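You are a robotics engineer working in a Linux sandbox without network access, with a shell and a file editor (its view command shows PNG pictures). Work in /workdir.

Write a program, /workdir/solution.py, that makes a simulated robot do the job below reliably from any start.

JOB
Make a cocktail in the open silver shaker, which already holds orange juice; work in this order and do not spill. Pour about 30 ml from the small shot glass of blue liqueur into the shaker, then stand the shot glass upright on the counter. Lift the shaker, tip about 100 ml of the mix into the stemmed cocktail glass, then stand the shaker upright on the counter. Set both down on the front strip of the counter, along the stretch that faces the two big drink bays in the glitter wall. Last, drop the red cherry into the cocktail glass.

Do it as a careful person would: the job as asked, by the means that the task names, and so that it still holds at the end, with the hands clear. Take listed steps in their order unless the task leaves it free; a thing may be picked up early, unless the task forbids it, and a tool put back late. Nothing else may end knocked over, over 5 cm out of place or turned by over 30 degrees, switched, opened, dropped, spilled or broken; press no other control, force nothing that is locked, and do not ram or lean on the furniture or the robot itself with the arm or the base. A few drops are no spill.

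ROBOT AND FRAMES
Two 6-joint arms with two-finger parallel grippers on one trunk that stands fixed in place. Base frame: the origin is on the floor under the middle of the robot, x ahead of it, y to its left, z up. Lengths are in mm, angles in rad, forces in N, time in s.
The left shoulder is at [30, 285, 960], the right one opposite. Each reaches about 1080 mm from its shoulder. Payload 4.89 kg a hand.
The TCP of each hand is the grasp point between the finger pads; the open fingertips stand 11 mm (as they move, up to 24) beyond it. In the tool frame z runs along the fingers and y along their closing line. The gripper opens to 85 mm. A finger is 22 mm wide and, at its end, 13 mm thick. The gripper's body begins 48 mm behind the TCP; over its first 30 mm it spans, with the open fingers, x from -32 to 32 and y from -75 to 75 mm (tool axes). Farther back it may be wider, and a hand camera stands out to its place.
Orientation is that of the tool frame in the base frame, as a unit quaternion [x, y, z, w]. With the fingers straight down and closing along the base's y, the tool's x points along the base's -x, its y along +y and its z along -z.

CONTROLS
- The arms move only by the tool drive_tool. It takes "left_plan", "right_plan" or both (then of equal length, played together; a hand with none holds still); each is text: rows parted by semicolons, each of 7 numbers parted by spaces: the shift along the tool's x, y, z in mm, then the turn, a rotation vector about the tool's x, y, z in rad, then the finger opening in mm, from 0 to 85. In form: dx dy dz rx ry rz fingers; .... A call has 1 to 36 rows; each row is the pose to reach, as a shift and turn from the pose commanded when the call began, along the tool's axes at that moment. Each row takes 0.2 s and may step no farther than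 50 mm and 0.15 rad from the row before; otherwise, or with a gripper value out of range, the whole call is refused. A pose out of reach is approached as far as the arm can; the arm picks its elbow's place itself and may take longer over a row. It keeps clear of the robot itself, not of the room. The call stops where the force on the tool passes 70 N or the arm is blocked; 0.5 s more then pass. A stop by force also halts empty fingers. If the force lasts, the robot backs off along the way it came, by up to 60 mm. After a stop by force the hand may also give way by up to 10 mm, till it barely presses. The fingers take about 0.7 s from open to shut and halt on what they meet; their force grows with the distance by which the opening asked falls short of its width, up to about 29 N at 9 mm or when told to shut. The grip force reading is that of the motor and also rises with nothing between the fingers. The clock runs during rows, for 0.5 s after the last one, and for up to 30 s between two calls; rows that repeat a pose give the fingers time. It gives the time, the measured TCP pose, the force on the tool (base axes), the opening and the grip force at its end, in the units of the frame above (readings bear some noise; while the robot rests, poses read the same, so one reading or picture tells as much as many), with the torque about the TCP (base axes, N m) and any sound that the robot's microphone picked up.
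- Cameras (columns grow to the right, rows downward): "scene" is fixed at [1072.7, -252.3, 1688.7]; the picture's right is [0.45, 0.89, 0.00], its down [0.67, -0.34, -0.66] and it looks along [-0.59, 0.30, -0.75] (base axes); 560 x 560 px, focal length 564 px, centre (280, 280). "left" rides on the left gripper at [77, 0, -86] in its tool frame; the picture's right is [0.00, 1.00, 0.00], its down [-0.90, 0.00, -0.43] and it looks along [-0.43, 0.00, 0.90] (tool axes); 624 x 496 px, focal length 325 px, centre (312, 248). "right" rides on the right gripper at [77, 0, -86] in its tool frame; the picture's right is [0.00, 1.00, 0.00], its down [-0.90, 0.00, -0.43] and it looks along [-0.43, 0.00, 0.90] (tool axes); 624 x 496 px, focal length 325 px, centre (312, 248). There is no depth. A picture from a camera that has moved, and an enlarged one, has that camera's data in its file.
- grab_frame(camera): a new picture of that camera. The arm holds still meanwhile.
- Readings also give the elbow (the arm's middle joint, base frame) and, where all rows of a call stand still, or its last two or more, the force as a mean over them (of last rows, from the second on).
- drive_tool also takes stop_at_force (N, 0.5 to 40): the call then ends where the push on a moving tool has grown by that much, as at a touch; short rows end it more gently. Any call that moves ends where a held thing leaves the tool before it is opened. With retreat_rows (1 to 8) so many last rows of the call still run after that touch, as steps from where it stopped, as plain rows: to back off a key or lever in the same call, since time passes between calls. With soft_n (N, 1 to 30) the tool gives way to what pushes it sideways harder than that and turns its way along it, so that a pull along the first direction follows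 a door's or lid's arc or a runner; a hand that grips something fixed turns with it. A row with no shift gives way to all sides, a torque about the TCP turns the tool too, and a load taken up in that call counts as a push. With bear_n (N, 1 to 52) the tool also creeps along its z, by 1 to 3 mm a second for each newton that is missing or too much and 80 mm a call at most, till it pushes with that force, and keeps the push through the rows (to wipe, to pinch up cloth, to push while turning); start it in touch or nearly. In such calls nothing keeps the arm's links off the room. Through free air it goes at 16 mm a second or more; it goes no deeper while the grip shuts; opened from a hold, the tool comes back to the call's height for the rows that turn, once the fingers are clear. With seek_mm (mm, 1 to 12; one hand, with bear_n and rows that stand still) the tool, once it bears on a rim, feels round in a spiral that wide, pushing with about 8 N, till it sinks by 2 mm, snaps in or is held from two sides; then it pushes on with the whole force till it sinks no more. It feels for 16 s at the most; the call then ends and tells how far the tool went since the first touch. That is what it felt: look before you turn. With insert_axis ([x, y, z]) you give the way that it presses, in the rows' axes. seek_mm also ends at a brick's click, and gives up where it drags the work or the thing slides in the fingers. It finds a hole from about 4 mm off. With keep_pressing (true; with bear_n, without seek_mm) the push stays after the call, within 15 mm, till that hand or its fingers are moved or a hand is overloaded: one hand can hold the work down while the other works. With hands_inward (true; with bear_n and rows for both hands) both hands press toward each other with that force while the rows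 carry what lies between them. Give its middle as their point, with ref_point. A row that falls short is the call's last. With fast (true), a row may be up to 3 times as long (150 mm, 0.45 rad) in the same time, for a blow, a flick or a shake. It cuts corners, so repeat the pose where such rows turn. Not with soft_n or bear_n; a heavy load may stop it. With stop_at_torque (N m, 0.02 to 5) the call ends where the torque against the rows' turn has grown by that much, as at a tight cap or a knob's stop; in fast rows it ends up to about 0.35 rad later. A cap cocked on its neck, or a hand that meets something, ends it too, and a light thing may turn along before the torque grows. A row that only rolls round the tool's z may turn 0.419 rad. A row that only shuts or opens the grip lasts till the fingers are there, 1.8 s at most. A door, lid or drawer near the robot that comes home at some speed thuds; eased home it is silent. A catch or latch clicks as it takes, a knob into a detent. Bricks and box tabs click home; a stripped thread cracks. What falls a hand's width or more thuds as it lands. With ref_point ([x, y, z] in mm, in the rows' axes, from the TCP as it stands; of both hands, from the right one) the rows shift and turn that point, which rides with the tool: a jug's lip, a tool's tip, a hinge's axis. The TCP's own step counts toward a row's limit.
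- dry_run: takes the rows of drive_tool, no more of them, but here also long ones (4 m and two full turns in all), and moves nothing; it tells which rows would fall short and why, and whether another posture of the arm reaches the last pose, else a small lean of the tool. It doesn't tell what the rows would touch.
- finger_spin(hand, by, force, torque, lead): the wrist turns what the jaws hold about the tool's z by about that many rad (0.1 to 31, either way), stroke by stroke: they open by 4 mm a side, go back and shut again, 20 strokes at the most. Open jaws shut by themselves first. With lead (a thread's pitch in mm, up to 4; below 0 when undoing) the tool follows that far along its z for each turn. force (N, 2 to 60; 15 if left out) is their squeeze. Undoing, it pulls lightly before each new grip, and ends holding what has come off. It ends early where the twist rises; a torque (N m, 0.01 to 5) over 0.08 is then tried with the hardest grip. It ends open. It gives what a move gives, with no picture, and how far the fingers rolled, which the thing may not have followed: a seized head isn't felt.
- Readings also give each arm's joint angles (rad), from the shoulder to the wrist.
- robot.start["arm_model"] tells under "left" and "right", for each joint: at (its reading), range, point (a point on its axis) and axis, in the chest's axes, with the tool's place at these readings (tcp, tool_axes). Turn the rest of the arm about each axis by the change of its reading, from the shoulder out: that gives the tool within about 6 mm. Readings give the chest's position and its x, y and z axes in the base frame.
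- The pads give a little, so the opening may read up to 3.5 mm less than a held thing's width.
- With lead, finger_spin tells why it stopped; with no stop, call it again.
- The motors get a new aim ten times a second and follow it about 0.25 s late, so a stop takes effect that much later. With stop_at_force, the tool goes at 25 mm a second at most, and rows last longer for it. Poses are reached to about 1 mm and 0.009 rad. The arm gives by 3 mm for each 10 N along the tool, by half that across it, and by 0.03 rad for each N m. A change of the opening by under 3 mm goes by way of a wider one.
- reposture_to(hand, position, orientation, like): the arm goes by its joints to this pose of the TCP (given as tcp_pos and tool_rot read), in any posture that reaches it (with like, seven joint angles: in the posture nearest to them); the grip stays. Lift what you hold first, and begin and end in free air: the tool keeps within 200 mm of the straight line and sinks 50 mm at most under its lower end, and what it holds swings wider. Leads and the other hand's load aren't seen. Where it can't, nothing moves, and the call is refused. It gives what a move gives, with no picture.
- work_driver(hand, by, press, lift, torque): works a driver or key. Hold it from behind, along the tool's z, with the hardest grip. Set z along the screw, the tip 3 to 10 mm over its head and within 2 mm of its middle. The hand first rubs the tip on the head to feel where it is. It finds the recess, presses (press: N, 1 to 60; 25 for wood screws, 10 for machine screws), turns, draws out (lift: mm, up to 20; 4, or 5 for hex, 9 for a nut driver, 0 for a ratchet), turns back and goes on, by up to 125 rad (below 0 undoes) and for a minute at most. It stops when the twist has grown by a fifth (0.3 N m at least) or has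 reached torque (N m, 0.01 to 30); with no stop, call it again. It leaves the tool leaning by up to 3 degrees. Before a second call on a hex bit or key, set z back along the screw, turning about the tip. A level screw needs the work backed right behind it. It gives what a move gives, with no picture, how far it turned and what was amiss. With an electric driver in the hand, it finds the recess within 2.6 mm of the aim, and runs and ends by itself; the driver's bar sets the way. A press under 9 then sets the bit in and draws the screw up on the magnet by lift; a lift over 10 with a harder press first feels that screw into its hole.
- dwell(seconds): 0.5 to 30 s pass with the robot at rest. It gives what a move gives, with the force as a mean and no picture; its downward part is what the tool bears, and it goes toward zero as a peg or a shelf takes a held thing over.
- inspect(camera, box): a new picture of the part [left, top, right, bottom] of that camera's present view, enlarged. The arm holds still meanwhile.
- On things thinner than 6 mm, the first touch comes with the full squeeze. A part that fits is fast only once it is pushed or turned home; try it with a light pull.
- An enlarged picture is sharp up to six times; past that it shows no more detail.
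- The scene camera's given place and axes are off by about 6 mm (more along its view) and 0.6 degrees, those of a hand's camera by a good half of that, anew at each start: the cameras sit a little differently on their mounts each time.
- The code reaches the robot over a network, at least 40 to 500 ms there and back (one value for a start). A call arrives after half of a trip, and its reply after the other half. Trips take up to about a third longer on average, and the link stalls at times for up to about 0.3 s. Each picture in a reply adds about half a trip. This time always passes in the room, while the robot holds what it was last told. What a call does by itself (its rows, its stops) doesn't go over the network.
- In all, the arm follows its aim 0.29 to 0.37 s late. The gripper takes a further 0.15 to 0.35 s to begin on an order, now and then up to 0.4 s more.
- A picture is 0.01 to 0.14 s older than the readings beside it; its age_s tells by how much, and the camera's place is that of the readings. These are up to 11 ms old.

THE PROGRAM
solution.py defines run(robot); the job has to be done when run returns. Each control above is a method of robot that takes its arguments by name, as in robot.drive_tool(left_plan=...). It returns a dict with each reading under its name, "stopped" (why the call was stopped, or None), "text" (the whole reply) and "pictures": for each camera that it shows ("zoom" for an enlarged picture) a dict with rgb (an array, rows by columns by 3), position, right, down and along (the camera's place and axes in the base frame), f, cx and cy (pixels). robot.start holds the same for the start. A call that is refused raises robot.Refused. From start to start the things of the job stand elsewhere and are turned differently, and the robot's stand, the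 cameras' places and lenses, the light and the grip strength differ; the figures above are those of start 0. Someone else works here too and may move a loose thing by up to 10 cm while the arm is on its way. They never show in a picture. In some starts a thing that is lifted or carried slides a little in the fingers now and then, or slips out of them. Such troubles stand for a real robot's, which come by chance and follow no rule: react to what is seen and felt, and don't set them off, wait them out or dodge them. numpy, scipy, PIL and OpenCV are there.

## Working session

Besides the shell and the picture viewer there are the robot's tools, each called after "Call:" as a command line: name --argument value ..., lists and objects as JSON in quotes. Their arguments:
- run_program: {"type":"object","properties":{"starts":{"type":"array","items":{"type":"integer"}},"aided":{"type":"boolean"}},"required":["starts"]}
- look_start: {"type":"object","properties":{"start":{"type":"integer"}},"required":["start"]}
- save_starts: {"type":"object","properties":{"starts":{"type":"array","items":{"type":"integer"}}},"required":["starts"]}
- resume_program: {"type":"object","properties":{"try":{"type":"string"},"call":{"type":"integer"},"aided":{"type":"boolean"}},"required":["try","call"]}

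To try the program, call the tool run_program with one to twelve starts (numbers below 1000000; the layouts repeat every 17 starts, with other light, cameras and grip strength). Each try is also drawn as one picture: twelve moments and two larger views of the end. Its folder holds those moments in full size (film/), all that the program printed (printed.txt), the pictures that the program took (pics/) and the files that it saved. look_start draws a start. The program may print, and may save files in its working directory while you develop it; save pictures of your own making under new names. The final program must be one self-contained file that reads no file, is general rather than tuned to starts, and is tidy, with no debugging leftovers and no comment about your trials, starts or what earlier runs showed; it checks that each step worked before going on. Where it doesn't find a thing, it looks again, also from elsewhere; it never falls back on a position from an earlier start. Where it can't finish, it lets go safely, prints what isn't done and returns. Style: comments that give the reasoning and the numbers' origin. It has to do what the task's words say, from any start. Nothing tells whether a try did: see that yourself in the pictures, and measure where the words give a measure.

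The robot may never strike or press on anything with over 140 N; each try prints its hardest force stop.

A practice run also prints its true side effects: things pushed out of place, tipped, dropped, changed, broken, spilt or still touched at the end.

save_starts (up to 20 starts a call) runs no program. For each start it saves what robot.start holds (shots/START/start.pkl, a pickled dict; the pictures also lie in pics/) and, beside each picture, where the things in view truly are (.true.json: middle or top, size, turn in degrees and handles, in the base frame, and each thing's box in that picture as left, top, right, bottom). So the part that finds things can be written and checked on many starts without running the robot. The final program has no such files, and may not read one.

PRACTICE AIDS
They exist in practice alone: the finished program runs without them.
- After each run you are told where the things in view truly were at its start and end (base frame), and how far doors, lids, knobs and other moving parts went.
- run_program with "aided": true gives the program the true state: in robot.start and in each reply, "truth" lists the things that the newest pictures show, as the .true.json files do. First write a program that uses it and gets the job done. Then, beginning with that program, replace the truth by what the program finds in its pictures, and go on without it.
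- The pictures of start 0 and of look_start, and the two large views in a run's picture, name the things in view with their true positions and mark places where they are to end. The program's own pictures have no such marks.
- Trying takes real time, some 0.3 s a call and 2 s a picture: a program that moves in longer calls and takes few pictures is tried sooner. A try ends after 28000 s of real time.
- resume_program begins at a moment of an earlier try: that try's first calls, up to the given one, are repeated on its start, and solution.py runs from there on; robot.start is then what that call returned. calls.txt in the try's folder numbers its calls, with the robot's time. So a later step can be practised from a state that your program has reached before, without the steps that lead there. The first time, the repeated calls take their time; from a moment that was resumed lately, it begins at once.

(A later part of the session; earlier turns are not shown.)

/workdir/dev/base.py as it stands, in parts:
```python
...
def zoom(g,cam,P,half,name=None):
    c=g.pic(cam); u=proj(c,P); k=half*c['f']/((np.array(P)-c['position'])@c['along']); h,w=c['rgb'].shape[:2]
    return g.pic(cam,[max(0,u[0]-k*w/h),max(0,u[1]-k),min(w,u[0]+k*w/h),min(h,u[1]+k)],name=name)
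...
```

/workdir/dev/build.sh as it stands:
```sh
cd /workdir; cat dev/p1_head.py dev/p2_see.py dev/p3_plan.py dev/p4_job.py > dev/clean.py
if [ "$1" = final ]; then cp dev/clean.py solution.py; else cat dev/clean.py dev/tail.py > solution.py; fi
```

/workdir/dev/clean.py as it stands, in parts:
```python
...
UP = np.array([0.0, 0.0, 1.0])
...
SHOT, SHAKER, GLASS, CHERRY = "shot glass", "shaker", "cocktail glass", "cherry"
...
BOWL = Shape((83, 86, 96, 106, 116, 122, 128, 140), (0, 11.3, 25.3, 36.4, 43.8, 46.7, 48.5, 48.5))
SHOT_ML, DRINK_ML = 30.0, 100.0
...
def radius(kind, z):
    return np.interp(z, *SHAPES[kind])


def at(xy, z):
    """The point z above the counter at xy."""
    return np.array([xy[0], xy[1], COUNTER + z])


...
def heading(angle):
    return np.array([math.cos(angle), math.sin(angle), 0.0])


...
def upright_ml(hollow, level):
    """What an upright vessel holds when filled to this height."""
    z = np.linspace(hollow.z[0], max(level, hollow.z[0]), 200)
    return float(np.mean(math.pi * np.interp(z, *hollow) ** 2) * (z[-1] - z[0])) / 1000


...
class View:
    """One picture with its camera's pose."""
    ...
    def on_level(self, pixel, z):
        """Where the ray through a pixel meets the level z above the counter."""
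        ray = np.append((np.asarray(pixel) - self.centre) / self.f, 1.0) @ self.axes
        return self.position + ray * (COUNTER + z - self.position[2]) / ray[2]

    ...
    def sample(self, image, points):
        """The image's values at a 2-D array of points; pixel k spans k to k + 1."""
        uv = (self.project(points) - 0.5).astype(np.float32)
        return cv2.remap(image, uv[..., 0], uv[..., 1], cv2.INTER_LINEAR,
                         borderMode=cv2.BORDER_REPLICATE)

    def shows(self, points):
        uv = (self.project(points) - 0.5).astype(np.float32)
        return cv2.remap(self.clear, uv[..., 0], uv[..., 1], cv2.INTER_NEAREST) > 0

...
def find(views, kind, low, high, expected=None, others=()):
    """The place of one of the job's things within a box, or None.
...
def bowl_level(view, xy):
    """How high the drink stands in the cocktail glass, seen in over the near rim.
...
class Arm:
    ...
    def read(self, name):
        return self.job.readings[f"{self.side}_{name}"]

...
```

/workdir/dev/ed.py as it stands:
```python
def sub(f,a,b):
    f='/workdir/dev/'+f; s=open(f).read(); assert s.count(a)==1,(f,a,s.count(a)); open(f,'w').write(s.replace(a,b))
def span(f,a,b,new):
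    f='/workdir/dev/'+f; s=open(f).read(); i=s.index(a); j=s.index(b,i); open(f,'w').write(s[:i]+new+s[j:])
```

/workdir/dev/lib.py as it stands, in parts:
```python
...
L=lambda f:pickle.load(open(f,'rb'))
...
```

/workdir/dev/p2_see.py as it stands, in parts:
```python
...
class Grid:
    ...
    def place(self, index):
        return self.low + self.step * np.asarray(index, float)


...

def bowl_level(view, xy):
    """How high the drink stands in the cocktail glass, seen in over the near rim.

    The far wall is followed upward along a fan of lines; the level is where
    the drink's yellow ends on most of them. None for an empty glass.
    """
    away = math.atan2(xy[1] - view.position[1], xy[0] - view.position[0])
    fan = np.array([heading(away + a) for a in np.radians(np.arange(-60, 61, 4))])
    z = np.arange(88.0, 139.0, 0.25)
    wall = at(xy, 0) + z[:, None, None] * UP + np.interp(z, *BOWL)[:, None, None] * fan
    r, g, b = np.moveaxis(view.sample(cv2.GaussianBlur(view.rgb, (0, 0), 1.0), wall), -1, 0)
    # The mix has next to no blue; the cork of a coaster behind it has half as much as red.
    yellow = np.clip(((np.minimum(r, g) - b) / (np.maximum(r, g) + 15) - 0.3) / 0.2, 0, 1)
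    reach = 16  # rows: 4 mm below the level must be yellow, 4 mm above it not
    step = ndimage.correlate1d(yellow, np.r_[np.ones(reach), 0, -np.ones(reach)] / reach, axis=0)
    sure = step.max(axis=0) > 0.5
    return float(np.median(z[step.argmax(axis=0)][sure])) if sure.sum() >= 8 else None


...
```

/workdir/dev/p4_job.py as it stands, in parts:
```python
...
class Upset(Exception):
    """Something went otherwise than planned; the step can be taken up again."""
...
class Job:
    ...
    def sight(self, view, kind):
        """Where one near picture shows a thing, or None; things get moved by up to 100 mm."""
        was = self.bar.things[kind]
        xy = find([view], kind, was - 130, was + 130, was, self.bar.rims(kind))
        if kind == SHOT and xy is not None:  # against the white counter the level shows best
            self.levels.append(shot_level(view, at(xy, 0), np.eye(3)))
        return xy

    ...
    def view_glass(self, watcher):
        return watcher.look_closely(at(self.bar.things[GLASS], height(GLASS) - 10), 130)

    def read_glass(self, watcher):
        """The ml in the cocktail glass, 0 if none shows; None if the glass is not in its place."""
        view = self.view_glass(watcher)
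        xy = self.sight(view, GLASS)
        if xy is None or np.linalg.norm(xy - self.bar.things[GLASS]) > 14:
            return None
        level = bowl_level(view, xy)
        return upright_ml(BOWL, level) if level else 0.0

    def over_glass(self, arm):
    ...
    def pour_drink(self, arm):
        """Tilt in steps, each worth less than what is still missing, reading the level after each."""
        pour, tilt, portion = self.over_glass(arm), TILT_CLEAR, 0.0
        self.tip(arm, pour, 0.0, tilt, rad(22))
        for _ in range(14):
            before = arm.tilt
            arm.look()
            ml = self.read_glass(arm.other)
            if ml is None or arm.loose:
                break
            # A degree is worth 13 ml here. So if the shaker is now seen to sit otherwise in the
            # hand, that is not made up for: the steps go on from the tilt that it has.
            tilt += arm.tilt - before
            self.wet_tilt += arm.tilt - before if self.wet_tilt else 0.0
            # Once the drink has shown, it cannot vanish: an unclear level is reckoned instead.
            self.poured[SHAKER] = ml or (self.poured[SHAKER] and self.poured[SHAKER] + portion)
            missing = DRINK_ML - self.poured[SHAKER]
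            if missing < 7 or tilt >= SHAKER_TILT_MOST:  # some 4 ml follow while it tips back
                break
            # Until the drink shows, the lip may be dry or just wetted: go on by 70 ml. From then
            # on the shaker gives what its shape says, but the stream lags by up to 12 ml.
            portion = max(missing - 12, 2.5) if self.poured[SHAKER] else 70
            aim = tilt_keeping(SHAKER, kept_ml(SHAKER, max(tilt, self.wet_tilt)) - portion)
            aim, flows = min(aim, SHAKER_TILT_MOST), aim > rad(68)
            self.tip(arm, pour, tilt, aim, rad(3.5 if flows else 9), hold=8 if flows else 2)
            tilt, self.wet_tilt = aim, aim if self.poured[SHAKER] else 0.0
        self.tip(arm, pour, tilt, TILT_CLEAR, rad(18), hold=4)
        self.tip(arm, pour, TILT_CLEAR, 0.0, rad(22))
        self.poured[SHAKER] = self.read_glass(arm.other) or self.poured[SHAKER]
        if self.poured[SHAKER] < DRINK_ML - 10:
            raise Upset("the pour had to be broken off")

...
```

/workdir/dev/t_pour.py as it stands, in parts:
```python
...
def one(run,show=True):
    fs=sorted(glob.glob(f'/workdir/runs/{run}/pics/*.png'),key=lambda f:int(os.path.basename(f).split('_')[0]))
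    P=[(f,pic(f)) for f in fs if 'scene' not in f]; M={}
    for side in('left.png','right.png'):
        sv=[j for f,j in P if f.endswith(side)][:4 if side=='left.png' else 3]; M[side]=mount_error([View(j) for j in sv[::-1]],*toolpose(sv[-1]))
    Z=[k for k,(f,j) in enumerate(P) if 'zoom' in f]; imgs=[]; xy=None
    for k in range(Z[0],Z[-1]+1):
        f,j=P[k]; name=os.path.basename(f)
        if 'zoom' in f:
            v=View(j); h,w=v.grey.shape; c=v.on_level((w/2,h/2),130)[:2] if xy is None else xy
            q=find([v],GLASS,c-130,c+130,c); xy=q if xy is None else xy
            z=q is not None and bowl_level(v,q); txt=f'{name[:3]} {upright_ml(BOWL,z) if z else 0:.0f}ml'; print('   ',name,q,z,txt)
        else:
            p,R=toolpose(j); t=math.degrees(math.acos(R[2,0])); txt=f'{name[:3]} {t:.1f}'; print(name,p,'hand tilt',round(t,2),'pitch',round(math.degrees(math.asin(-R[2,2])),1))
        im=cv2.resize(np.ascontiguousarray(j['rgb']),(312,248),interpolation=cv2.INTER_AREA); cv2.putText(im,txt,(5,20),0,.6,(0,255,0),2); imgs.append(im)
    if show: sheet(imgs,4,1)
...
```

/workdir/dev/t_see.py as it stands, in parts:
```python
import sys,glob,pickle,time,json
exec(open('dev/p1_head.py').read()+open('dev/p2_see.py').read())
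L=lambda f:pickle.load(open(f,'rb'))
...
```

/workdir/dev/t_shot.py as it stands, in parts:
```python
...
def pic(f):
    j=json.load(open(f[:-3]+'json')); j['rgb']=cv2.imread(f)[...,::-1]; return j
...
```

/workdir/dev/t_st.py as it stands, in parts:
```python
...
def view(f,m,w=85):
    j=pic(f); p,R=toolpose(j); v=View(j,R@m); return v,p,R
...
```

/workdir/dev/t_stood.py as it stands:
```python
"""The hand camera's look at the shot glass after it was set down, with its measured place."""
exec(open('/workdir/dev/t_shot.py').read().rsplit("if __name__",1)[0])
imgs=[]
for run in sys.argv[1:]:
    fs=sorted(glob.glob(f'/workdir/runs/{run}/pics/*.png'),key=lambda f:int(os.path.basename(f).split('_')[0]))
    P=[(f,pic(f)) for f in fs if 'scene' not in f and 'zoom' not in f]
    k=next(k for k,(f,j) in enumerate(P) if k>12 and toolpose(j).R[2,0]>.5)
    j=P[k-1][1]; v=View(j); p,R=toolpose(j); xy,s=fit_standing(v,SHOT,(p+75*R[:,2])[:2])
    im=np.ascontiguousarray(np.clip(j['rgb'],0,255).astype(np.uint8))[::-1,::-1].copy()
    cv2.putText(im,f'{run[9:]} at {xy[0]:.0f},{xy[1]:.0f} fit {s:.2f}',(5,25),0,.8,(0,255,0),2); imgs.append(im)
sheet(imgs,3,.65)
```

```bash
cd /workdir && sed -i 's/math.acos(R\[2,0\])/math.acos(min(R[2,0],1))/' dev/t_pour.py && OMP_NUM_THREADS=1 python3 dev/t_pour.py 026_start4096 && cp pics/m.png pics/m4096.png && OMP_NUM_THREADS=1 python3 dev/t_pour.py 026_start4095
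```

```text
026_start4096
    062_zoom.png [ 789.3 -127.3] None 062 0ml
067_left.png [ 837.   -37.7 1078.4] hand tilt 0.0 pitch 0.0
069_left.png [ 837.   -34.8 1010.3] hand tilt 54.92 pitch -0.1
    070_zoom.png [ 789.8 -127.5] None 070 0ml
073_left.png [ 836.1  -36.9 1007. ] hand tilt 62.14 pitch -0.2
    074_zoom.png [ 789.8 -127.5] None 074 0ml
076_left.png [ 834.9  -39.4 1004.8] hand tilt 67.01 pitch -0.1
    077_zoom.png [ 789.8 -127.5] None 077 0ml
080_left.png [ 831.9  -44.  1003.9] hand tilt 71.54 pitch -0.1
    081_zoom.png [ 789.8 -127.4] None 081 0ml
084_left.png [ 830.8  -46.8 1007.9] hand tilt 76.03 pitch -0.0
    085_zoom.png [ 789.8 -127.5] 106.25 085 43ml
087_left.png [ 828.8  -50.4 1008.7] hand tilt 79.23 pitch -0.1
    088_zoom.png [ 789.2 -127.8] 116.5 088 95ml
    092_zoom.png [ 790.2 -127.4] 115.5 092 89ml
    093_zoom.png [ 790.2 -127.4] 115.5 093 89ml
094_left.png [ 835.8  -38.2 1075.9] hand tilt 0.0 pitch -0.0
097_left.png [ 837.6  -34.9 1010.6] hand tilt 54.75 pitch -0.1
    098_zoom.png [ 790.1 -127.6] 115.5 098 89ml
102_left.png [ 829.   -49.4 1008.3] hand tilt 79.57 pitch 0.0
    103_zoom.png [ 789.6 -127.9] 115.75 103 91ml
105_left.png [ 828.6  -50.5 1007.7] hand tilt 79.57 pitch 0.1
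    106_zoom.png [ 789.7 -127.9] 115.5 106 89ml
108_left.png [ 828.9  -50.2 1008.6] hand tilt 79.99 pitch 0.0
    110_zoom.png [ 789.2 -127.8] 117.25 110 100ml
    113_zoom.png [ 790.1 -127.4] 116.25 113 94ml
026_start4095
    063_zoom.png [ 629.8 -209.6] None 063 0ml
067_left.png [ 697.7 -125.4 1076.3] hand tilt 0.37 pitch 0.1
070_left.png [ 698.8 -122.2 1011.3] hand tilt 55.04 pitch -0.0
    071_zoom.png [ 629.9 -210.1] None 071 0ml
073_left.png [ 696.9 -125.4 1007.4] hand tilt 62.02 pitch -0.2
    074_zoom.png [ 629.9 -210.1] None 074 0ml
077_left.png [ 693.9 -127.7 1005.3] hand tilt 66.86 pitch -0.2
    078_zoom.png [ 630. -210.] None 078 0ml
081_left.png [ 692.2 -130.8 1004.8] hand tilt 71.34 pitch -0.3
    082_zoom.png [ 629.8 -209.9] None 082 0ml
084_left.png [ 689.9 -133.5 1006.6] hand tilt 75.71 pitch -0.3
    085_zoom.png [ 629.4 -210. ] None 085 0ml
088_left.png [ 687.6 -136.7 1011.2] hand tilt 81.37 pitch -0.1
    089_zoom.png [ 629.1 -210.3] 120.5 089 121ml
    093_zoom.png [ 629.9 -209.9] 121.0 093 124ml
```

View /workdir/pics/m.png

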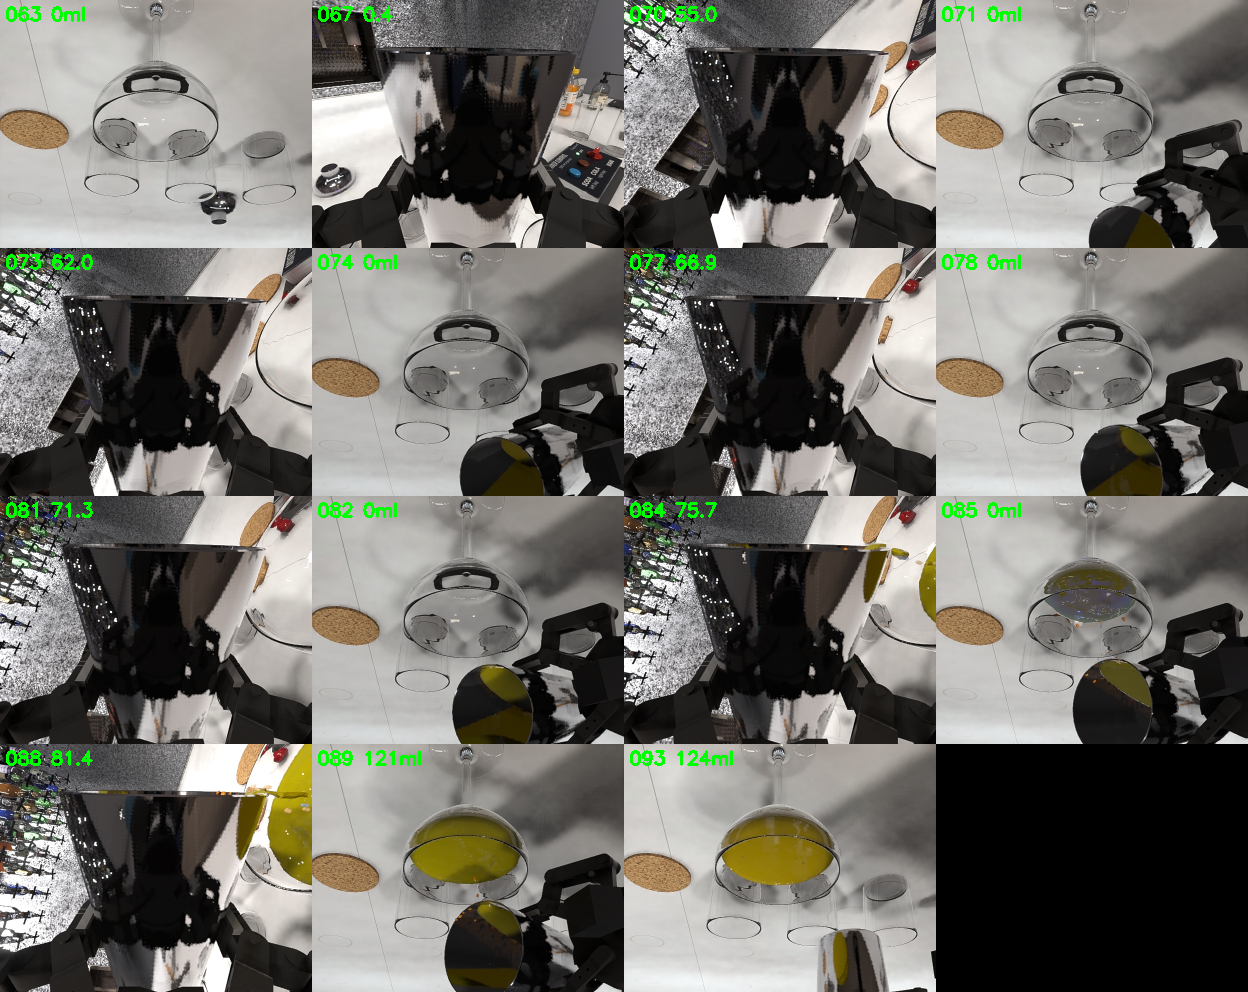

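View /workdir/runs/026_start4095/pics/085_zoom.png

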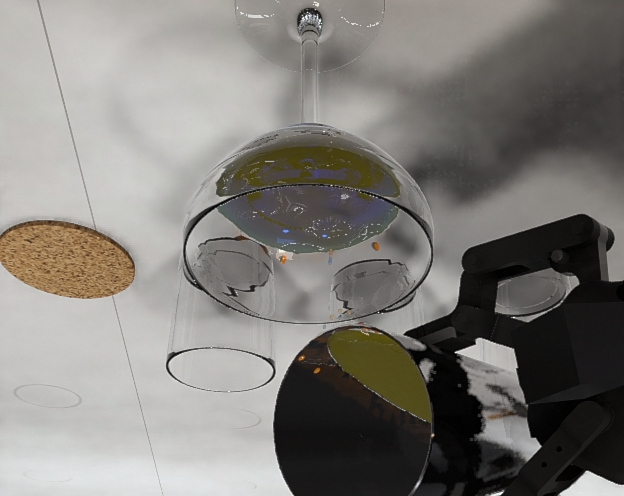

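```bash
cd /workdir && cat > dev/t_wet.py <<'EOF'
"""Collect every zoom of the cocktail glass: its place, the level read, and how much yellow the bowl shows."""
exec(open('/workdir/dev/t_shot.py').read().rsplit("if __name__",1)[0])
def one(run):
    fs=sorted(glob.glob(run+'/pics/*zoom.png'),key=lambda f:int(os.path.basename(f).split('_')[0])); out=[]; xy=None
    for f in fs:
        j=pic(f); v=View(j); h,w=v.grey.shape; c=v.on_level((w/2,h/2),130)[:2]
        if xy is None or np.linalg.norm(xy-c)>25: xy=c
        q=find([v],GLASS,xy-40,xy+40,xy)
        if q is None: continue
        xy=q; out.append((f,q))
    return out
if __name__=='__main__':
    cv2.setNumThreads(1)
    runs=sorted(sum((glob.glob('/workdir/runs/'+a) for a in sys.argv[1:]),[]))
    with Pool(2) as Q: res=Q.map(one,runs,1)
    pickle.dump(dict(zip(runs,res)),open('/tmp/wet.pkl','wb')); print(len(runs),sum(map(len,res)))
EOF
time OMP_NUM_THREADS=1 python3 dev/t_wet.py '02[0-9]_*'; OMP_NUM_THREADS=1 python3 dev/t_stood.py 026_start4085 026_start4095 026_start4081 026_start4090 026_start4088 026_start3075 && cp pics/m.png pics/stood.png;  OMP_NUM_THREADS=1 python3 dev/t_side.py 026_start4090 026_start4096 026_start4095 026_start4085
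```

```text
80 694
real	1m22.904s
user	1m12.163s
sys	0m2.981s
```

View /workdir/pics/stood.png

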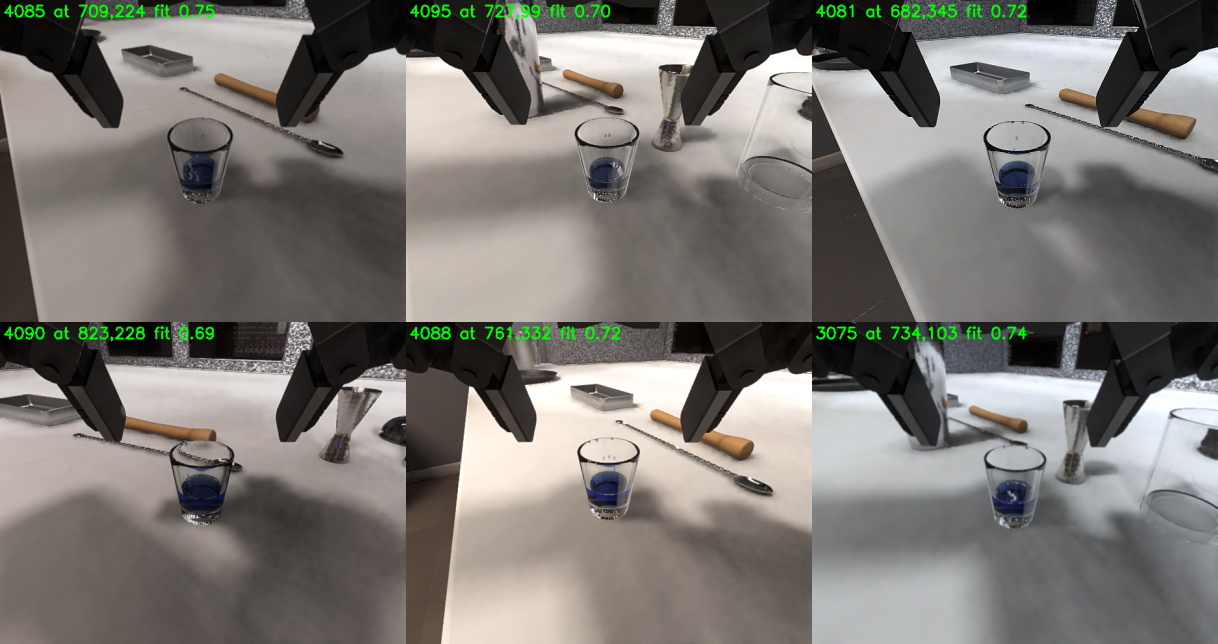

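View /workdir/pics/m.png

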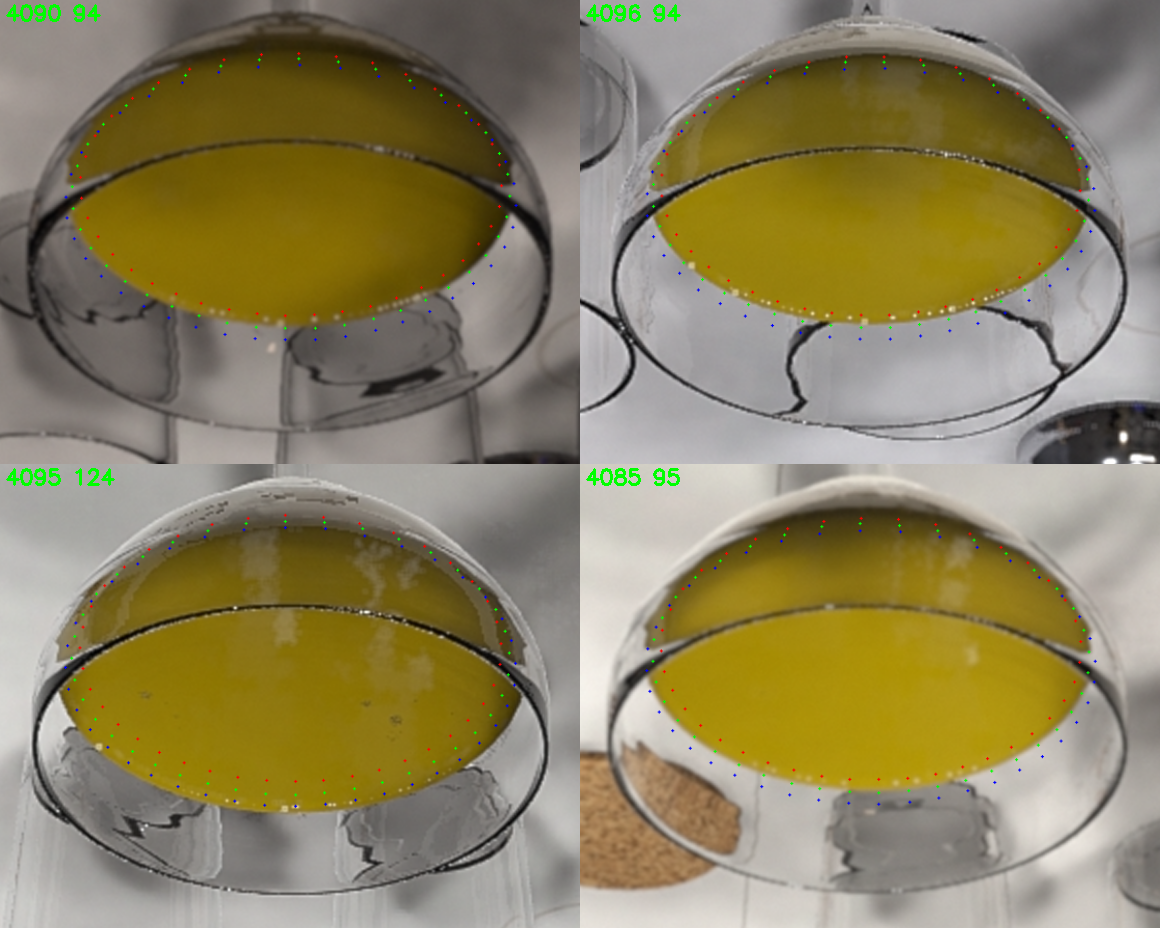

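```bash
cd /workdir && cat > dev/t_wet2.py <<'EOF'
exec(open('/workdir/dev/t_shot.py').read().rsplit("if __name__",1)[0])
def yellowness(rgb):
    r,g,b=np.moveaxis(rgb,-1,0)
    return np.clip(((np.minimum(r, g) - b) / (np.maximum(r, g) + 15) - 0.3) / 0.2, 0, 1)
def width_level(view,xy):
    away = math.atan2(xy[1] - view.position[1], xy[0] - view.position[0])
    s=np.arange(-50,50.1,.5); z=np.arange(75.,125.,1.)
    plane=at(xy,0)+z[:,None,None]*UP+s[:,None]*heading(away+math.pi/2)
    y=yellowness(view.sample(cv2.GaussianBlur(view.rgb,(0,0),1.0),plane))>.5
    y=ndimage.binary_opening(y,np.ones((3,7)))
    return y.any(0).sum()*.25, y.sum()*.5
def one(item):
    f,xy=item; v=View(pic(f)); z=bowl_level(v,xy); w,a=width_level(v,xy)
    return f,z,w,a
if __name__=='__main__':
    cv2.setNumThreads(1)
    D=L('/tmp/wet.pkl')
    with Pool(2) as Q: res=Q.map(one,sum(D.values(),[]),8)
    pickle.dump(res,open('/tmp/wet2.pkl','wb'))
    for f,z,w,a in res:
        if z is None and a>0: print('NONE',f[14:],w,a)
    A=np.array([(z,np.interp(z,*BOWL),w,a) for f,z,w,a in res if z])
    for lo in range(86,126,4):
        m=(A[:,0]>=lo)&(A[:,0]<lo+4)
        if m.any(): d=A[m,2]-A[m,1]; print(lo,m.sum(),'ml',round(upright_ml(BOWL,lo+2)),'w-r',np.percentile(d,[0,10,50,90,100]),'area',np.percentile(A[m,3],[0,50,100]))
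    for f,z,w,a in res:
        if z and abs(w-np.interp(z,*BOWL))>3.5: print('ODD',f[14:],z,w,a)
EOF
time OMP_NUM_THREADS=1 python3 dev/t_wet2.py
```

```text
NONE 026_start4095/pics/085_zoom.png 25.5 320.5
98 5 ml 21 w-r [-1.4 -1.2 -0.7  0.1  0.1] area [1784.5 2047.  2111. ]
102 19 ml 34 w-r [-1.  -0.6  0.8  1.6  2.9] area [2022.5 2617.5 3008.5]
106 45 ml 50 w-r [-1.4 -0.5  0.7  2.3  3.9] area [2380.5 2811.  3161. ]
110 5 ml 70 w-r [-0.9 -0.7 -0.3 -0.1 -0.1] area [2834.  3031.  3209.5]
114 249 ml 92 w-r [-1.8 -0.9 -0.2  1.1  2.2] area [2556.  3174.  3660.5]
118 15 ml 118 w-r [-1.3 -0.6  0.   0.9  1.2] area [2801.  3133.5 3397.5]
ODD 023_start1006/pics/085_zoom.png 106.0 40.25 3161.0
real	1m3.711s
user	0m56.844s
sys	0m4.616s
```

```bash
cd /workdir && cat > /tmp/e.py <<'EOF'
exec(open('dev/ed.py').read())
sub('dev/p2_see.py','''def bowl_level(view, xy):''','''def yellowness(view, points):
    """0 to 1. The mix has next to no blue; the cork of a coaster behind it has half as much as red."""
    r, g, b = np.moveaxis(view.sample(cv2.GaussianBlur(view.rgb, (0, 0), 1.0), points), -1, 0)
    return np.clip(((np.minimum(r, g) - b) / (np.maximum(r, g) + 15) - 0.3) / 0.2, 0, 1)


def drink_radius(view, xy):
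    """Half the width of the yellow in the cocktail glass: at most 4 mm over the surface's radius."""
    across = heading(math.atan2(xy[1] - view.position[1], xy[0] - view.position[0]) + math.pi / 2)
    section = at(xy, 0) + np.arange(75.0, 125.0)[:, None, None] * UP + np.arange(-50, 50, 0.5)[:, None] * across
    yellow = ndimage.binary_opening(yellowness(view, section) > 0.5, np.ones((3, 7)))  # drops do not count
    return 0.25 * yellow.any(axis=0).sum()


def bowl_level(view, xy):''')
sub('dev/p2_see.py','''    the drink's yellow ends on most of them. None for an empty glass.''','''    the drink's yellow ends on most of them. None if there is no such edge.''')
sub('dev/p2_see.py','''    r, g, b = np.moveaxis(view.sample(cv2.GaussianBlur(view.rgb, (0, 0), 1.0), wall), -1, 0)
    # The mix has next to no blue; the cork of a coaster behind it has half as much as red.
    yellow = np.clip(((np.minimum(r, g) - b) / (np.maximum(r, g) + 15) - 0.3) / 0.2, 0, 1)
    reach = 16  # rows: 4 mm below the level must be yellow, 4 mm above it not
    step = ndimage.correlate1d(yellow, np.r_[np.ones(reach), 0, -np.ones(reach)] / reach, axis=0)''','''    reach = 16  # rows: 4 mm below the level must be yellow, 4 mm above it not
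    step = ndimage.correlate1d(yellowness(view, wall), np.r_[np.ones(reach), 0, -np.ones(reach)] / reach, axis=0)''')
sub('dev/p4_job.py','''    def read_glass(self, watcher):
        """The ml in the cocktail glass, 0 if none shows; None if the glass is not in its place."""
        view = self.view_glass(watcher)
        xy = self.sight(view, GLASS)
        if xy is None or np.linalg.norm(xy - self.bar.things[GLASS]) > 14:
            return None
        level = bowl_level(view, xy)
        return upright_ml(BOWL, level) if level else 0.0
''','''    def book_drink(self, watcher, portion):
        """Read what the cocktail glass holds; False if the glass is not in its place.

        A rippled surface may show no yellow, and then gives no level or too low a one. If the
        drink's width tells so, the whole last portion is counted, since too much cannot be undone.
        """
        view = self.view_glass(watcher)
        xy = self.sight(view, GLASS)
        if xy is None or np.linalg.norm(xy - self.bar.things[GLASS]) > 14:
            return False
        level, wide = bowl_level(view, xy), drink_radius(view, xy)
        if level and wide < np.interp(level, *BOWL) + 5.5:
            self.poured[SHAKER] = upright_ml(BOWL, level)
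        elif self.poured[SHAKER] or wide > 8:
            self.poured[SHAKER] += portion
        return True
''')
sub('dev/p4_job.py','''            ml = self.read_glass(arm.other)
            if ml is None or arm.loose:
                break
''','''            if not self.book_drink(arm.other, portion) or arm.loose:
                break
''')
sub('dev/p4_job.py','''            # Once the drink has shown, it cannot vanish: an unclear level is reckoned instead.
            self.poured[SHAKER] = ml or (self.poured[SHAKER] and self.poured[SHAKER] + portion)
''','')
sub('dev/p4_job.py','''        self.poured[SHAKER] = self.read_glass(arm.other) or self.poured[SHAKER]
        if self.poured[SHAKER] < DRINK_ML - 10:
            raise Upset("the pour had to be broken off")''','''        self.book_drink(arm.other, 0.0)
        if self.poured[SHAKER] < DRINK_ML - 10:
            raise Upset("the cocktail glass holds too little yet")''')
EOF
python3 /tmp/e.py && grep -n "read_glass\|bowl_level" dev/*.py | grep -v "^dev/clean\|solution_024\|^dev/t_" ; cat dev/sim.py | cut -c1-220
```

```text
"""Kinematic dry run of the job's logic on surveyed layouts, with things moved at random."""
exec(open('/workdir/dev/lib.py').read())
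import copy,io,contextlib
RUN={0:'011_start0',1:'012_start1',2:'011_start2',3:'013_start3',4:'011_start4',6:'012_start6',7:'013_start7',9:'013_start9'}
RUN.update({k:f'014_start{k}' for k in (5,8,10,11,12,13,14,15)})
RUN[16]='015_start16'
def layout(n):
    c=f'/tmp/lay{n}.pkl'
    if os.path.exists(c): b=Bar.__new__(Bar); b.__dict__=L(c); b.grid=Grid(b.low,b.high,2.0); b.failed=[]; return b
    D=[L(f) for f in sorted(glob.glob(f'/workdir/runs/{RUN[n]}/v*.pkl'))[:12]]; S=[d for d in D if 'survey' in d['who']][:6]; m=D[-1]['mounts']
    st=L(f'/workdir/shots/{n}/start.pkl'); views=[]
    for side in ('left','right'): views.append(armof(dict(read=st,mounts=m,loads={side:None}),side).view_of(st['pictures'][side]))
    for d in S: d['mounts']=m; views.append(armof(d).view_of(d['pic']))
    wall=views.pop(); b=Bar(front_edge(views),bay_stretch(wall))
    for k in (SHOT,SHAKER,GLASS,CHERRY): b.things[k]=find(views,k,b.low,b.high)
    b.map_clutter(views); pickle.dump({k:v for k,v in b.__dict__.items() if k!='grid'},open(c,'wb')); return b
class Fake:
    class Refused(Exception): pass
    def __init__(s,bar,rng,mover,dist):
        s.true=copy.copy(bar); s.true.things=dict(bar.things); s.rng=rng; s.mover=mover; s.dist=dist; s.note=[]; s.calls=0
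        s.pose={k:park_pose(Setup(k,False,85,None)) for k in('left','right')}; s.flip=dict(left=False,right=False); s.w=dict(left=85.,right=85.); s.held=dict(left=None,right=None)
        s.ml={SHOT:40.,SHAKER:160.,GLASS:0.}; s.worst=(99,''); s.start=s.read(); s.start['pictures']={k:dict(f=325,cx=312,cy=248,rgb=np.zeros((496,624,3))) for k in s.pose}
    def read(s,stopped=None):
        r={'stopped':stopped}; s.calls+=1
        for k,p in s.pose.items():
            r[k+'_tcp_pos']=p.p; r[k+'_tool_rot']=Rotation.from_matrix(p.R).as_quat(); r[k+'_gripper_width']=s.w[k]; r[k+'_joint angles']=[0]*5+[-1 if s.flip[k] else 1,0]
        return r
    def setup(s,k): return Setup(k,s.flip[k],s.w[k],s.held[k])
    def move_thing(s,k):
        kind=s.mover; xy=s.true.things.pop(kind); s.mover=None
        for _ in range(200):
            new=xy+s.rng.uniform(40,100)*heading(s.rng.uniform(0,7))[:2]
            pts=np.column_stack([at(new,0)+skin(kind),np.zeros(len(skin(kind)))])
            if new[0]>s.true.edge+25+radius(kind,0) and s.true.gap_to_things(pts)>20 and min(ball_gap(pts,arm_balls(s.setup(a),s.pose[a])) for a in s.pose)>15: xy=new; break
        s.true.things[kind]=xy; s.note.append(f'{kind[:4]}->{xy.round().astype(int).tolist()}')
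    def drive_tool(s,stop_at_force=None,**plans):
        (key,plan),=plans.items(); k=key[:-5]; p0=s.pose[k]; o='left' if k=='right' else 'right'; prev=np.zeros(6)
        for row in plan.split(';'):
            v=np.array(row.split(),float)
            if np.linalg.norm(v[:3]-prev[:3])>50 or np.linalg.norm(Rotation.from_matrix(turn(prev[3:6]).T@turn(v[3:6])).as_rotvec())>.15: s.note.append('STEP')
            prev=v; pose=Pose(p0.p+p0.R@v[:3],p0.R@turn(v[3:6])); sol=solve_arm(k,s.flip[k],pose)
            if sol is None or joint_room(sol[0])<-0.12: s.note.append('REACH'); return s.read()
            last=s.pose[k]; w0=s.worst; s.pose[k]=pose; h=s.held[k]
            if v[6]<s.w[k]-1 and not h:
                s.w[k]=v[6]
                for kind,xy in list(s.true.things.items()):
                    if v[6]<20 and np.linalg.norm(xy-pose.p[:2])<(14 if kind!=CHERRY else 20) and pose.p[2]<COUNTER+height(kind)+15:
                        az=math.atan2(*(pose.R@s.job.arms[k].grasp_rot)[1::-1,0]) if 0 else 0
                        s.held[k]=Load(kind,pose.R.T@(at(xy,0)-pose.p),pose.R.T); del s.true.things[kind]; s.w[k]={SHOT:47.5,SHAKER:2*radius(SHAKER,pose.p[2]-COUNTER),CHERRY:20.5}[kind]; break
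            elif v[6]>s.w[k]+1:
                s.w[k]=v[6]
                if h:
                    xy=(pose.p+pose.R@h.offset)[:2]; s.held[k]=None
                    if h.kind==CHERRY and np.linalg.norm(xy-s.true.things[GLASS])<35: s.done=True
                    else: s.true.things[h.kind]=xy
            h=s.held[k]
            if h and h.kind!=CHERRY:
                up=(pose.R@h.rot)[:,2]; t=math.acos(min(1,up[2])); to=SHAKER if h.kind==SHOT else GLASS
                if t>.05 and kept_ml(h.kind,t)<s.ml[h.kind]:
                    d=s.ml[h.kind]-kept_ml(h.kind,t); s.ml[h.kind]-=d; s.ml[to]+=d; pts=load_points(h,pose)[-16:]; lip=pts[pts[:,2].argmin()]
                    if np.linalg.norm(lip[:2]-s.true.things[to])>30 and 'SPILL' not in s.note: s.note.append('SPILL')
            if s.mover in s.true.things and np.linalg.norm(pose.p-at(s.true.things[s.mover],height(s.mover)/2))<s.dist: s.move_thing(k)
            pts=pose.p+np.vstack(hand_parts(round(s.w[k])))@pose.R.T
            if h: pts=np.vstack([pts,load_points(h,pose)])
            balls=np.vstack([np.column_stack([pts,0*pts[:,0]]),sol[1][5:]])
            g=min((s.true.gap_to_things(balls,(GLASS,) if s.w[k]<40 and np.linalg.norm(pose.p[:2]-s.true.things[GLASS])<20 else ()),'things'),(ball_gap(arm_balls(s.setup(k),pose),arm_balls(s.setup(o),s.pose[o]))-20,'arm'
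            if g[0]<s.worst[0]:
                f=sys._getframe(); who=[]
                while f and f.f_code.co_name!='attempt': who.append(f.f_code.co_name); f=f.f_back
                s.worst=(round(g[0],1),g[1],'/'.join(w for w in who[::-1] if w not in('follow','travel','call','drive_tool','<lambda>','serve')))
            if stop_at_force and g[0]<-1 and sys._getframe(3).f_code.co_name=='feel': s.worst=w0; s.note.append('touch'); s.pose[k]=last; return s.read('touch')
            if stop_at_force and h and (pose.p+pose.R@h.offset)[2]<=COUNTER+.1: return s.read('touch')
        return s.read()
    def reposture_to(s,hand,position,orientation,like):
        s.pose[hand]=Pose(np.array(position),Rotation.from_quat(orientation).as_matrix()); s.flip[hand]=like[5]<0; return s.read()
    def pic(s,k):
        p,R=s.pose[k]; c,n=math.cos(CAMERA_LEAN),math.sin(CAMERA_LEAN)
        return dict(rgb=np.full((124,156,3),200.),position=p+R@CAMERA,right=R[:,1],down=R@[-c,0,-n],along=R@[-n,0,c],f=81,cx=78,cy=62)
    def grab_frame(s,camera): return dict(pictures={camera:s.pic(camera)})
    def inspect(s,camera,box): return dict(pictures={'zoom':s.pic(camera)})
def trial(n,seed):
    global find,fit_held,shot_level,bowl_level
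    rng=np.random.default_rng(seed*100+n); bar=layout(n)
    R=Fake(bar,rng,[None,SHOT,SHAKER,GLASS,CHERRY][seed and 1+(seed-1)%4],rng.choice([90,110,150,250])); R.done=False
    if R.mover==GLASS: R.dist+=60
    keep=find,fit_held,shot_level,bowl_level
    def find(views,kind,low,high,expected=None,others=()):
        xy=R.true.things.get(kind)
        if xy is None or not(np.all(xy>low) and np.all(xy<high)): return None
        ring=np.array([[at(xy,height(kind))+radius(kind,999)*heading(a) for a in range(6)]])
        return xy+rng.normal(0,.5,2) if any(v.shows(ring).mean()>.45 for v in views) else None
    fit_held=lambda v,k,foot,rot,p,s:(foot,rot)
    inv=lambda H,ml:float(np.interp(ml,[upright_ml(H,z) for z in np.linspace(H.z[0],H.z[-1],40)],np.linspace(H.z[0],H.z[-1],40)))
    shot_level=lambda *a:inv(HOLLOW[SHOT],R.ml[SHOT]); bowl_level=lambda *a:inv(BOWL,R.ml[GLASS]) if R.ml[GLASS]>10 else None
    def survey(j): j.bar=bar
    Job.survey=survey; out=io.StringIO(); t=time.process_time()
    try:
        with contextlib.redirect_stdout(out): run(R)
    finally: find,fit_held,shot_level,bowl_level=keep
    txt=out.getvalue().strip().split('\n')[:-1]
    ok=R.done and R.worst[0]>0 and not {'SPILL','REACH','STEP'}&set(R.note) and not any('Not' in l or 'could not' in l for l in txt)
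    return ok,f"L{n} s{seed} {'ok' if ok else 'BAD'} d{R.dist} {R.note[:4]} {R.worst} calls {R.calls} cpu {time.process_time()-t:.0f} {sorted(set(txt))}"
if __name__=='__main__':
    from multiprocessing import Pool
    jobs=[(n,s) for s in eval(sys.argv[2]) for n in (eval(sys.argv[1]) or sorted(RUN))]
    for n in {n for n,_ in jobs}: layout(n)
    cv2.setNumThreads(1)
    with Pool(2) as P: res=P.starmap(trial,jobs,1)
    for ok,l in res:
        if not ok or os.environ.get('V'): print(l[:330])
    print(sum(r[0] for r in res),'of',len(res))Traceback (most recent call last):
  File "/tmp/e.py", line 2, in <module>
    sub('dev/p2_see.py','''def bowl_level(view, xy):''','''def yellowness(view, points):
    ~~~^^^^^^^^^^^^^^^^^^^^^^^^^^^^^^^^^^^^^^^^^^^^^^^^^^^^^^^^^^^^^^^^^^^^^^^^^^^^^^^^^
        """0 to 1. The mix has next to no blue; the cork of a coaster behind it has half as much as red."""
        ^^^^^^^^^^^^^^^^^^^^^^^^^^^^^^^^^^^^^^^^^^^^^^^^^^^^^^^^^^^^^^^^^^^^^^^^^^^^^^^^^^^^^^^^^^^^^^^^^^^
    ...<11 lines>...
    
    
    def bowl_level(view, xy):''')
    ^^^^^^^^^^^^^^^^^^^^^^^^^^^^^
  File "<string>", line 2, in sub
FileNotFoundError: [Errno 2] No such file or directory: '/workdir/dev/dev/p2_see.py'
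```

```bash
cd /workdir && cat dev/ed.py && sed -i "s#sub('dev/#sub('#" /tmp/e.py && python3 /tmp/e.py && awk 'length>120{print FILENAME": "FNR": "length}' dev/p*.py; grep -n "read_glass" dev/p*.py; sed -n '/def book_drink/,/# ---- the cherry/p' dev/p4_job.py
cat > dev/t_wet3.py <<'EOF'
"""book_drink on every stored picture of the glass: it must give the old reading, but for unclear surfaces."""
exec(open('/workdir/dev/t_shot.py').read().rsplit("if __name__",1)[0])
def one(item):
    f,xy=item; v=View(pic(f)); j=Job.__new__(Job); j.poured={SHAKER:0.0}; j.bar=type('B',(),{'things':{GLASS:xy}})
    j.view_glass=lambda w:v; j.sight=lambda v,k:xy; j.book_drink(None,70.0); return f,j.poured[SHAKER]
if __name__=='__main__':
    cv2.setNumThreads(1); old={f:(upright_ml(BOWL,z) if z else 0.0) for f,z,w,a in L('/tmp/wet2.pkl')}
    with Pool(2) as Q: res=Q.map(one,sum(L('/tmp/wet.pkl').values(),[]),8)
    print(len(res),[(f[14:],old[f],ml) for f,ml in res if abs(ml-old[f])>.01])
EOF
OMP_NUM_THREADS=1 python3 dev/t_wet3.py; OMP_NUM_THREADS=1 python3 dev/sim.py "[0,3,8,15]" "[0,3]"
```

```text
def sub(f,a,b):
    f='/workdir/dev/'+f; s=open(f).read(); assert s.count(a)==1,(f,a,s.count(a)); open(f,'w').write(s.replace(a,b))
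def span(f,a,b,new):
    f='/workdir/dev/'+f; s=open(f).read(); i=s.index(a); j=s.index(b,i); open(f,'w').write(s[:i]+new+s[j:])
    def book_drink(self, watcher, portion):
        """Read what the cocktail glass holds; False if the glass is not in its place.

        A rippled surface may show no yellow, and then gives no level or too low a one. If the
        drink's width tells so, the whole last portion is counted, since too much cannot be undone.
        """
        view = self.view_glass(watcher)
        xy = self.sight(view, GLASS)
        if xy is None or np.linalg.norm(xy - self.bar.things[GLASS]) > 14:
            return False
        level, wide = bowl_level(view, xy), drink_radius(view, xy)
        if level and wide < np.interp(level, *BOWL) + 5.5:
            self.poured[SHAKER] = upright_ml(BOWL, level)
        elif self.poured[SHAKER] or wide > 8:
            self.poured[SHAKER] += portion
        return True

    def over_glass(self, arm):
        """Set the other hand to watch the cocktail glass, and bring the shaker, upright, beside it."""
        watcher = arm.other
        for _ in range(5):
            pour, post = self.plan_drink(arm)
            watcher.go(post)
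            if self.spot(self.view_glass(watcher), GLASS):
                arm.go(self.bar.pour_poses(arm.load, pour, [0.0])[0])
                watcher.go(post)  # it may have had to make way
                arm.look()
                arm.need_firm_hold()
                if not arm.parked:
                    return pour
        raise Upset("the cocktail glass does not stay put")

    def pour_drink(self, arm):
        """Tilt in steps, each worth less than what is still missing, reading the level after each."""
        pour, tilt, portion = self.over_glass(arm), TILT_CLEAR, 0.0
        self.tip(arm, pour, 0.0, tilt, rad(22))
        for _ in range(14):
            before = arm.tilt
            arm.look()
            if not self.book_drink(arm.other, portion) or arm.loose:
                break
            # A degree is worth 13 ml here. So if the shaker is now seen to sit otherwise in the
            # hand, that is not made up for: the steps go on from the tilt that it has.
            tilt += arm.tilt - before
            self.wet_tilt += arm.tilt - before if self.wet_tilt else 0.0
            missing = DRINK_ML - self.poured[SHAKER]
            if missing < 7 or tilt >= SHAKER_TILT_MOST:  # some 4 ml follow while it tips back
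                break
            # Until the drink shows, the lip may be dry or just wetted: go on by 70 ml. From then
            # on the shaker gives what its shape says, but the stream lags by up to 12 ml.
            portion = max(missing - 12, 2.5) if self.poured[SHAKER] else 70
            aim = tilt_keeping(SHAKER, kept_ml(SHAKER, max(tilt, self.wet_tilt)) - portion)
            aim, flows = min(aim, SHAKER_TILT_MOST), aim > rad(68)
            self.tip(arm, pour, tilt, aim, rad(3.5 if flows else 9), hold=8 if flows else 2)
            tilt, self.wet_tilt = aim, aim if self.poured[SHAKER] else 0.0
        self.tip(arm, pour, tilt, TILT_CLEAR, rad(18), hold=4)
        self.tip(arm, pour, TILT_CLEAR, 0.0, rad(22))
        self.book_drink(arm.other, 0.0)
        if self.poured[SHAKER] < DRINK_ML - 10:
            raise Upset("the cocktail glass holds too little yet")

    # ---- the cherry
694 [('026_start4095/pics/085_zoom.png', 0.0, 70.0)]
8 of 8
```

```bash
cd /workdir && cp solution.py dev/solution_026.py && sh dev/build.sh final && python3 -m pyflakes solution.py 2>&1 | head; python3 -c "import ast;ast.parse(open('/workdir/solution.py').read())" && diff dev/solution_026.py solution.py | wc -l
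```

```text
python3.13: No module named pyflakes
65
```

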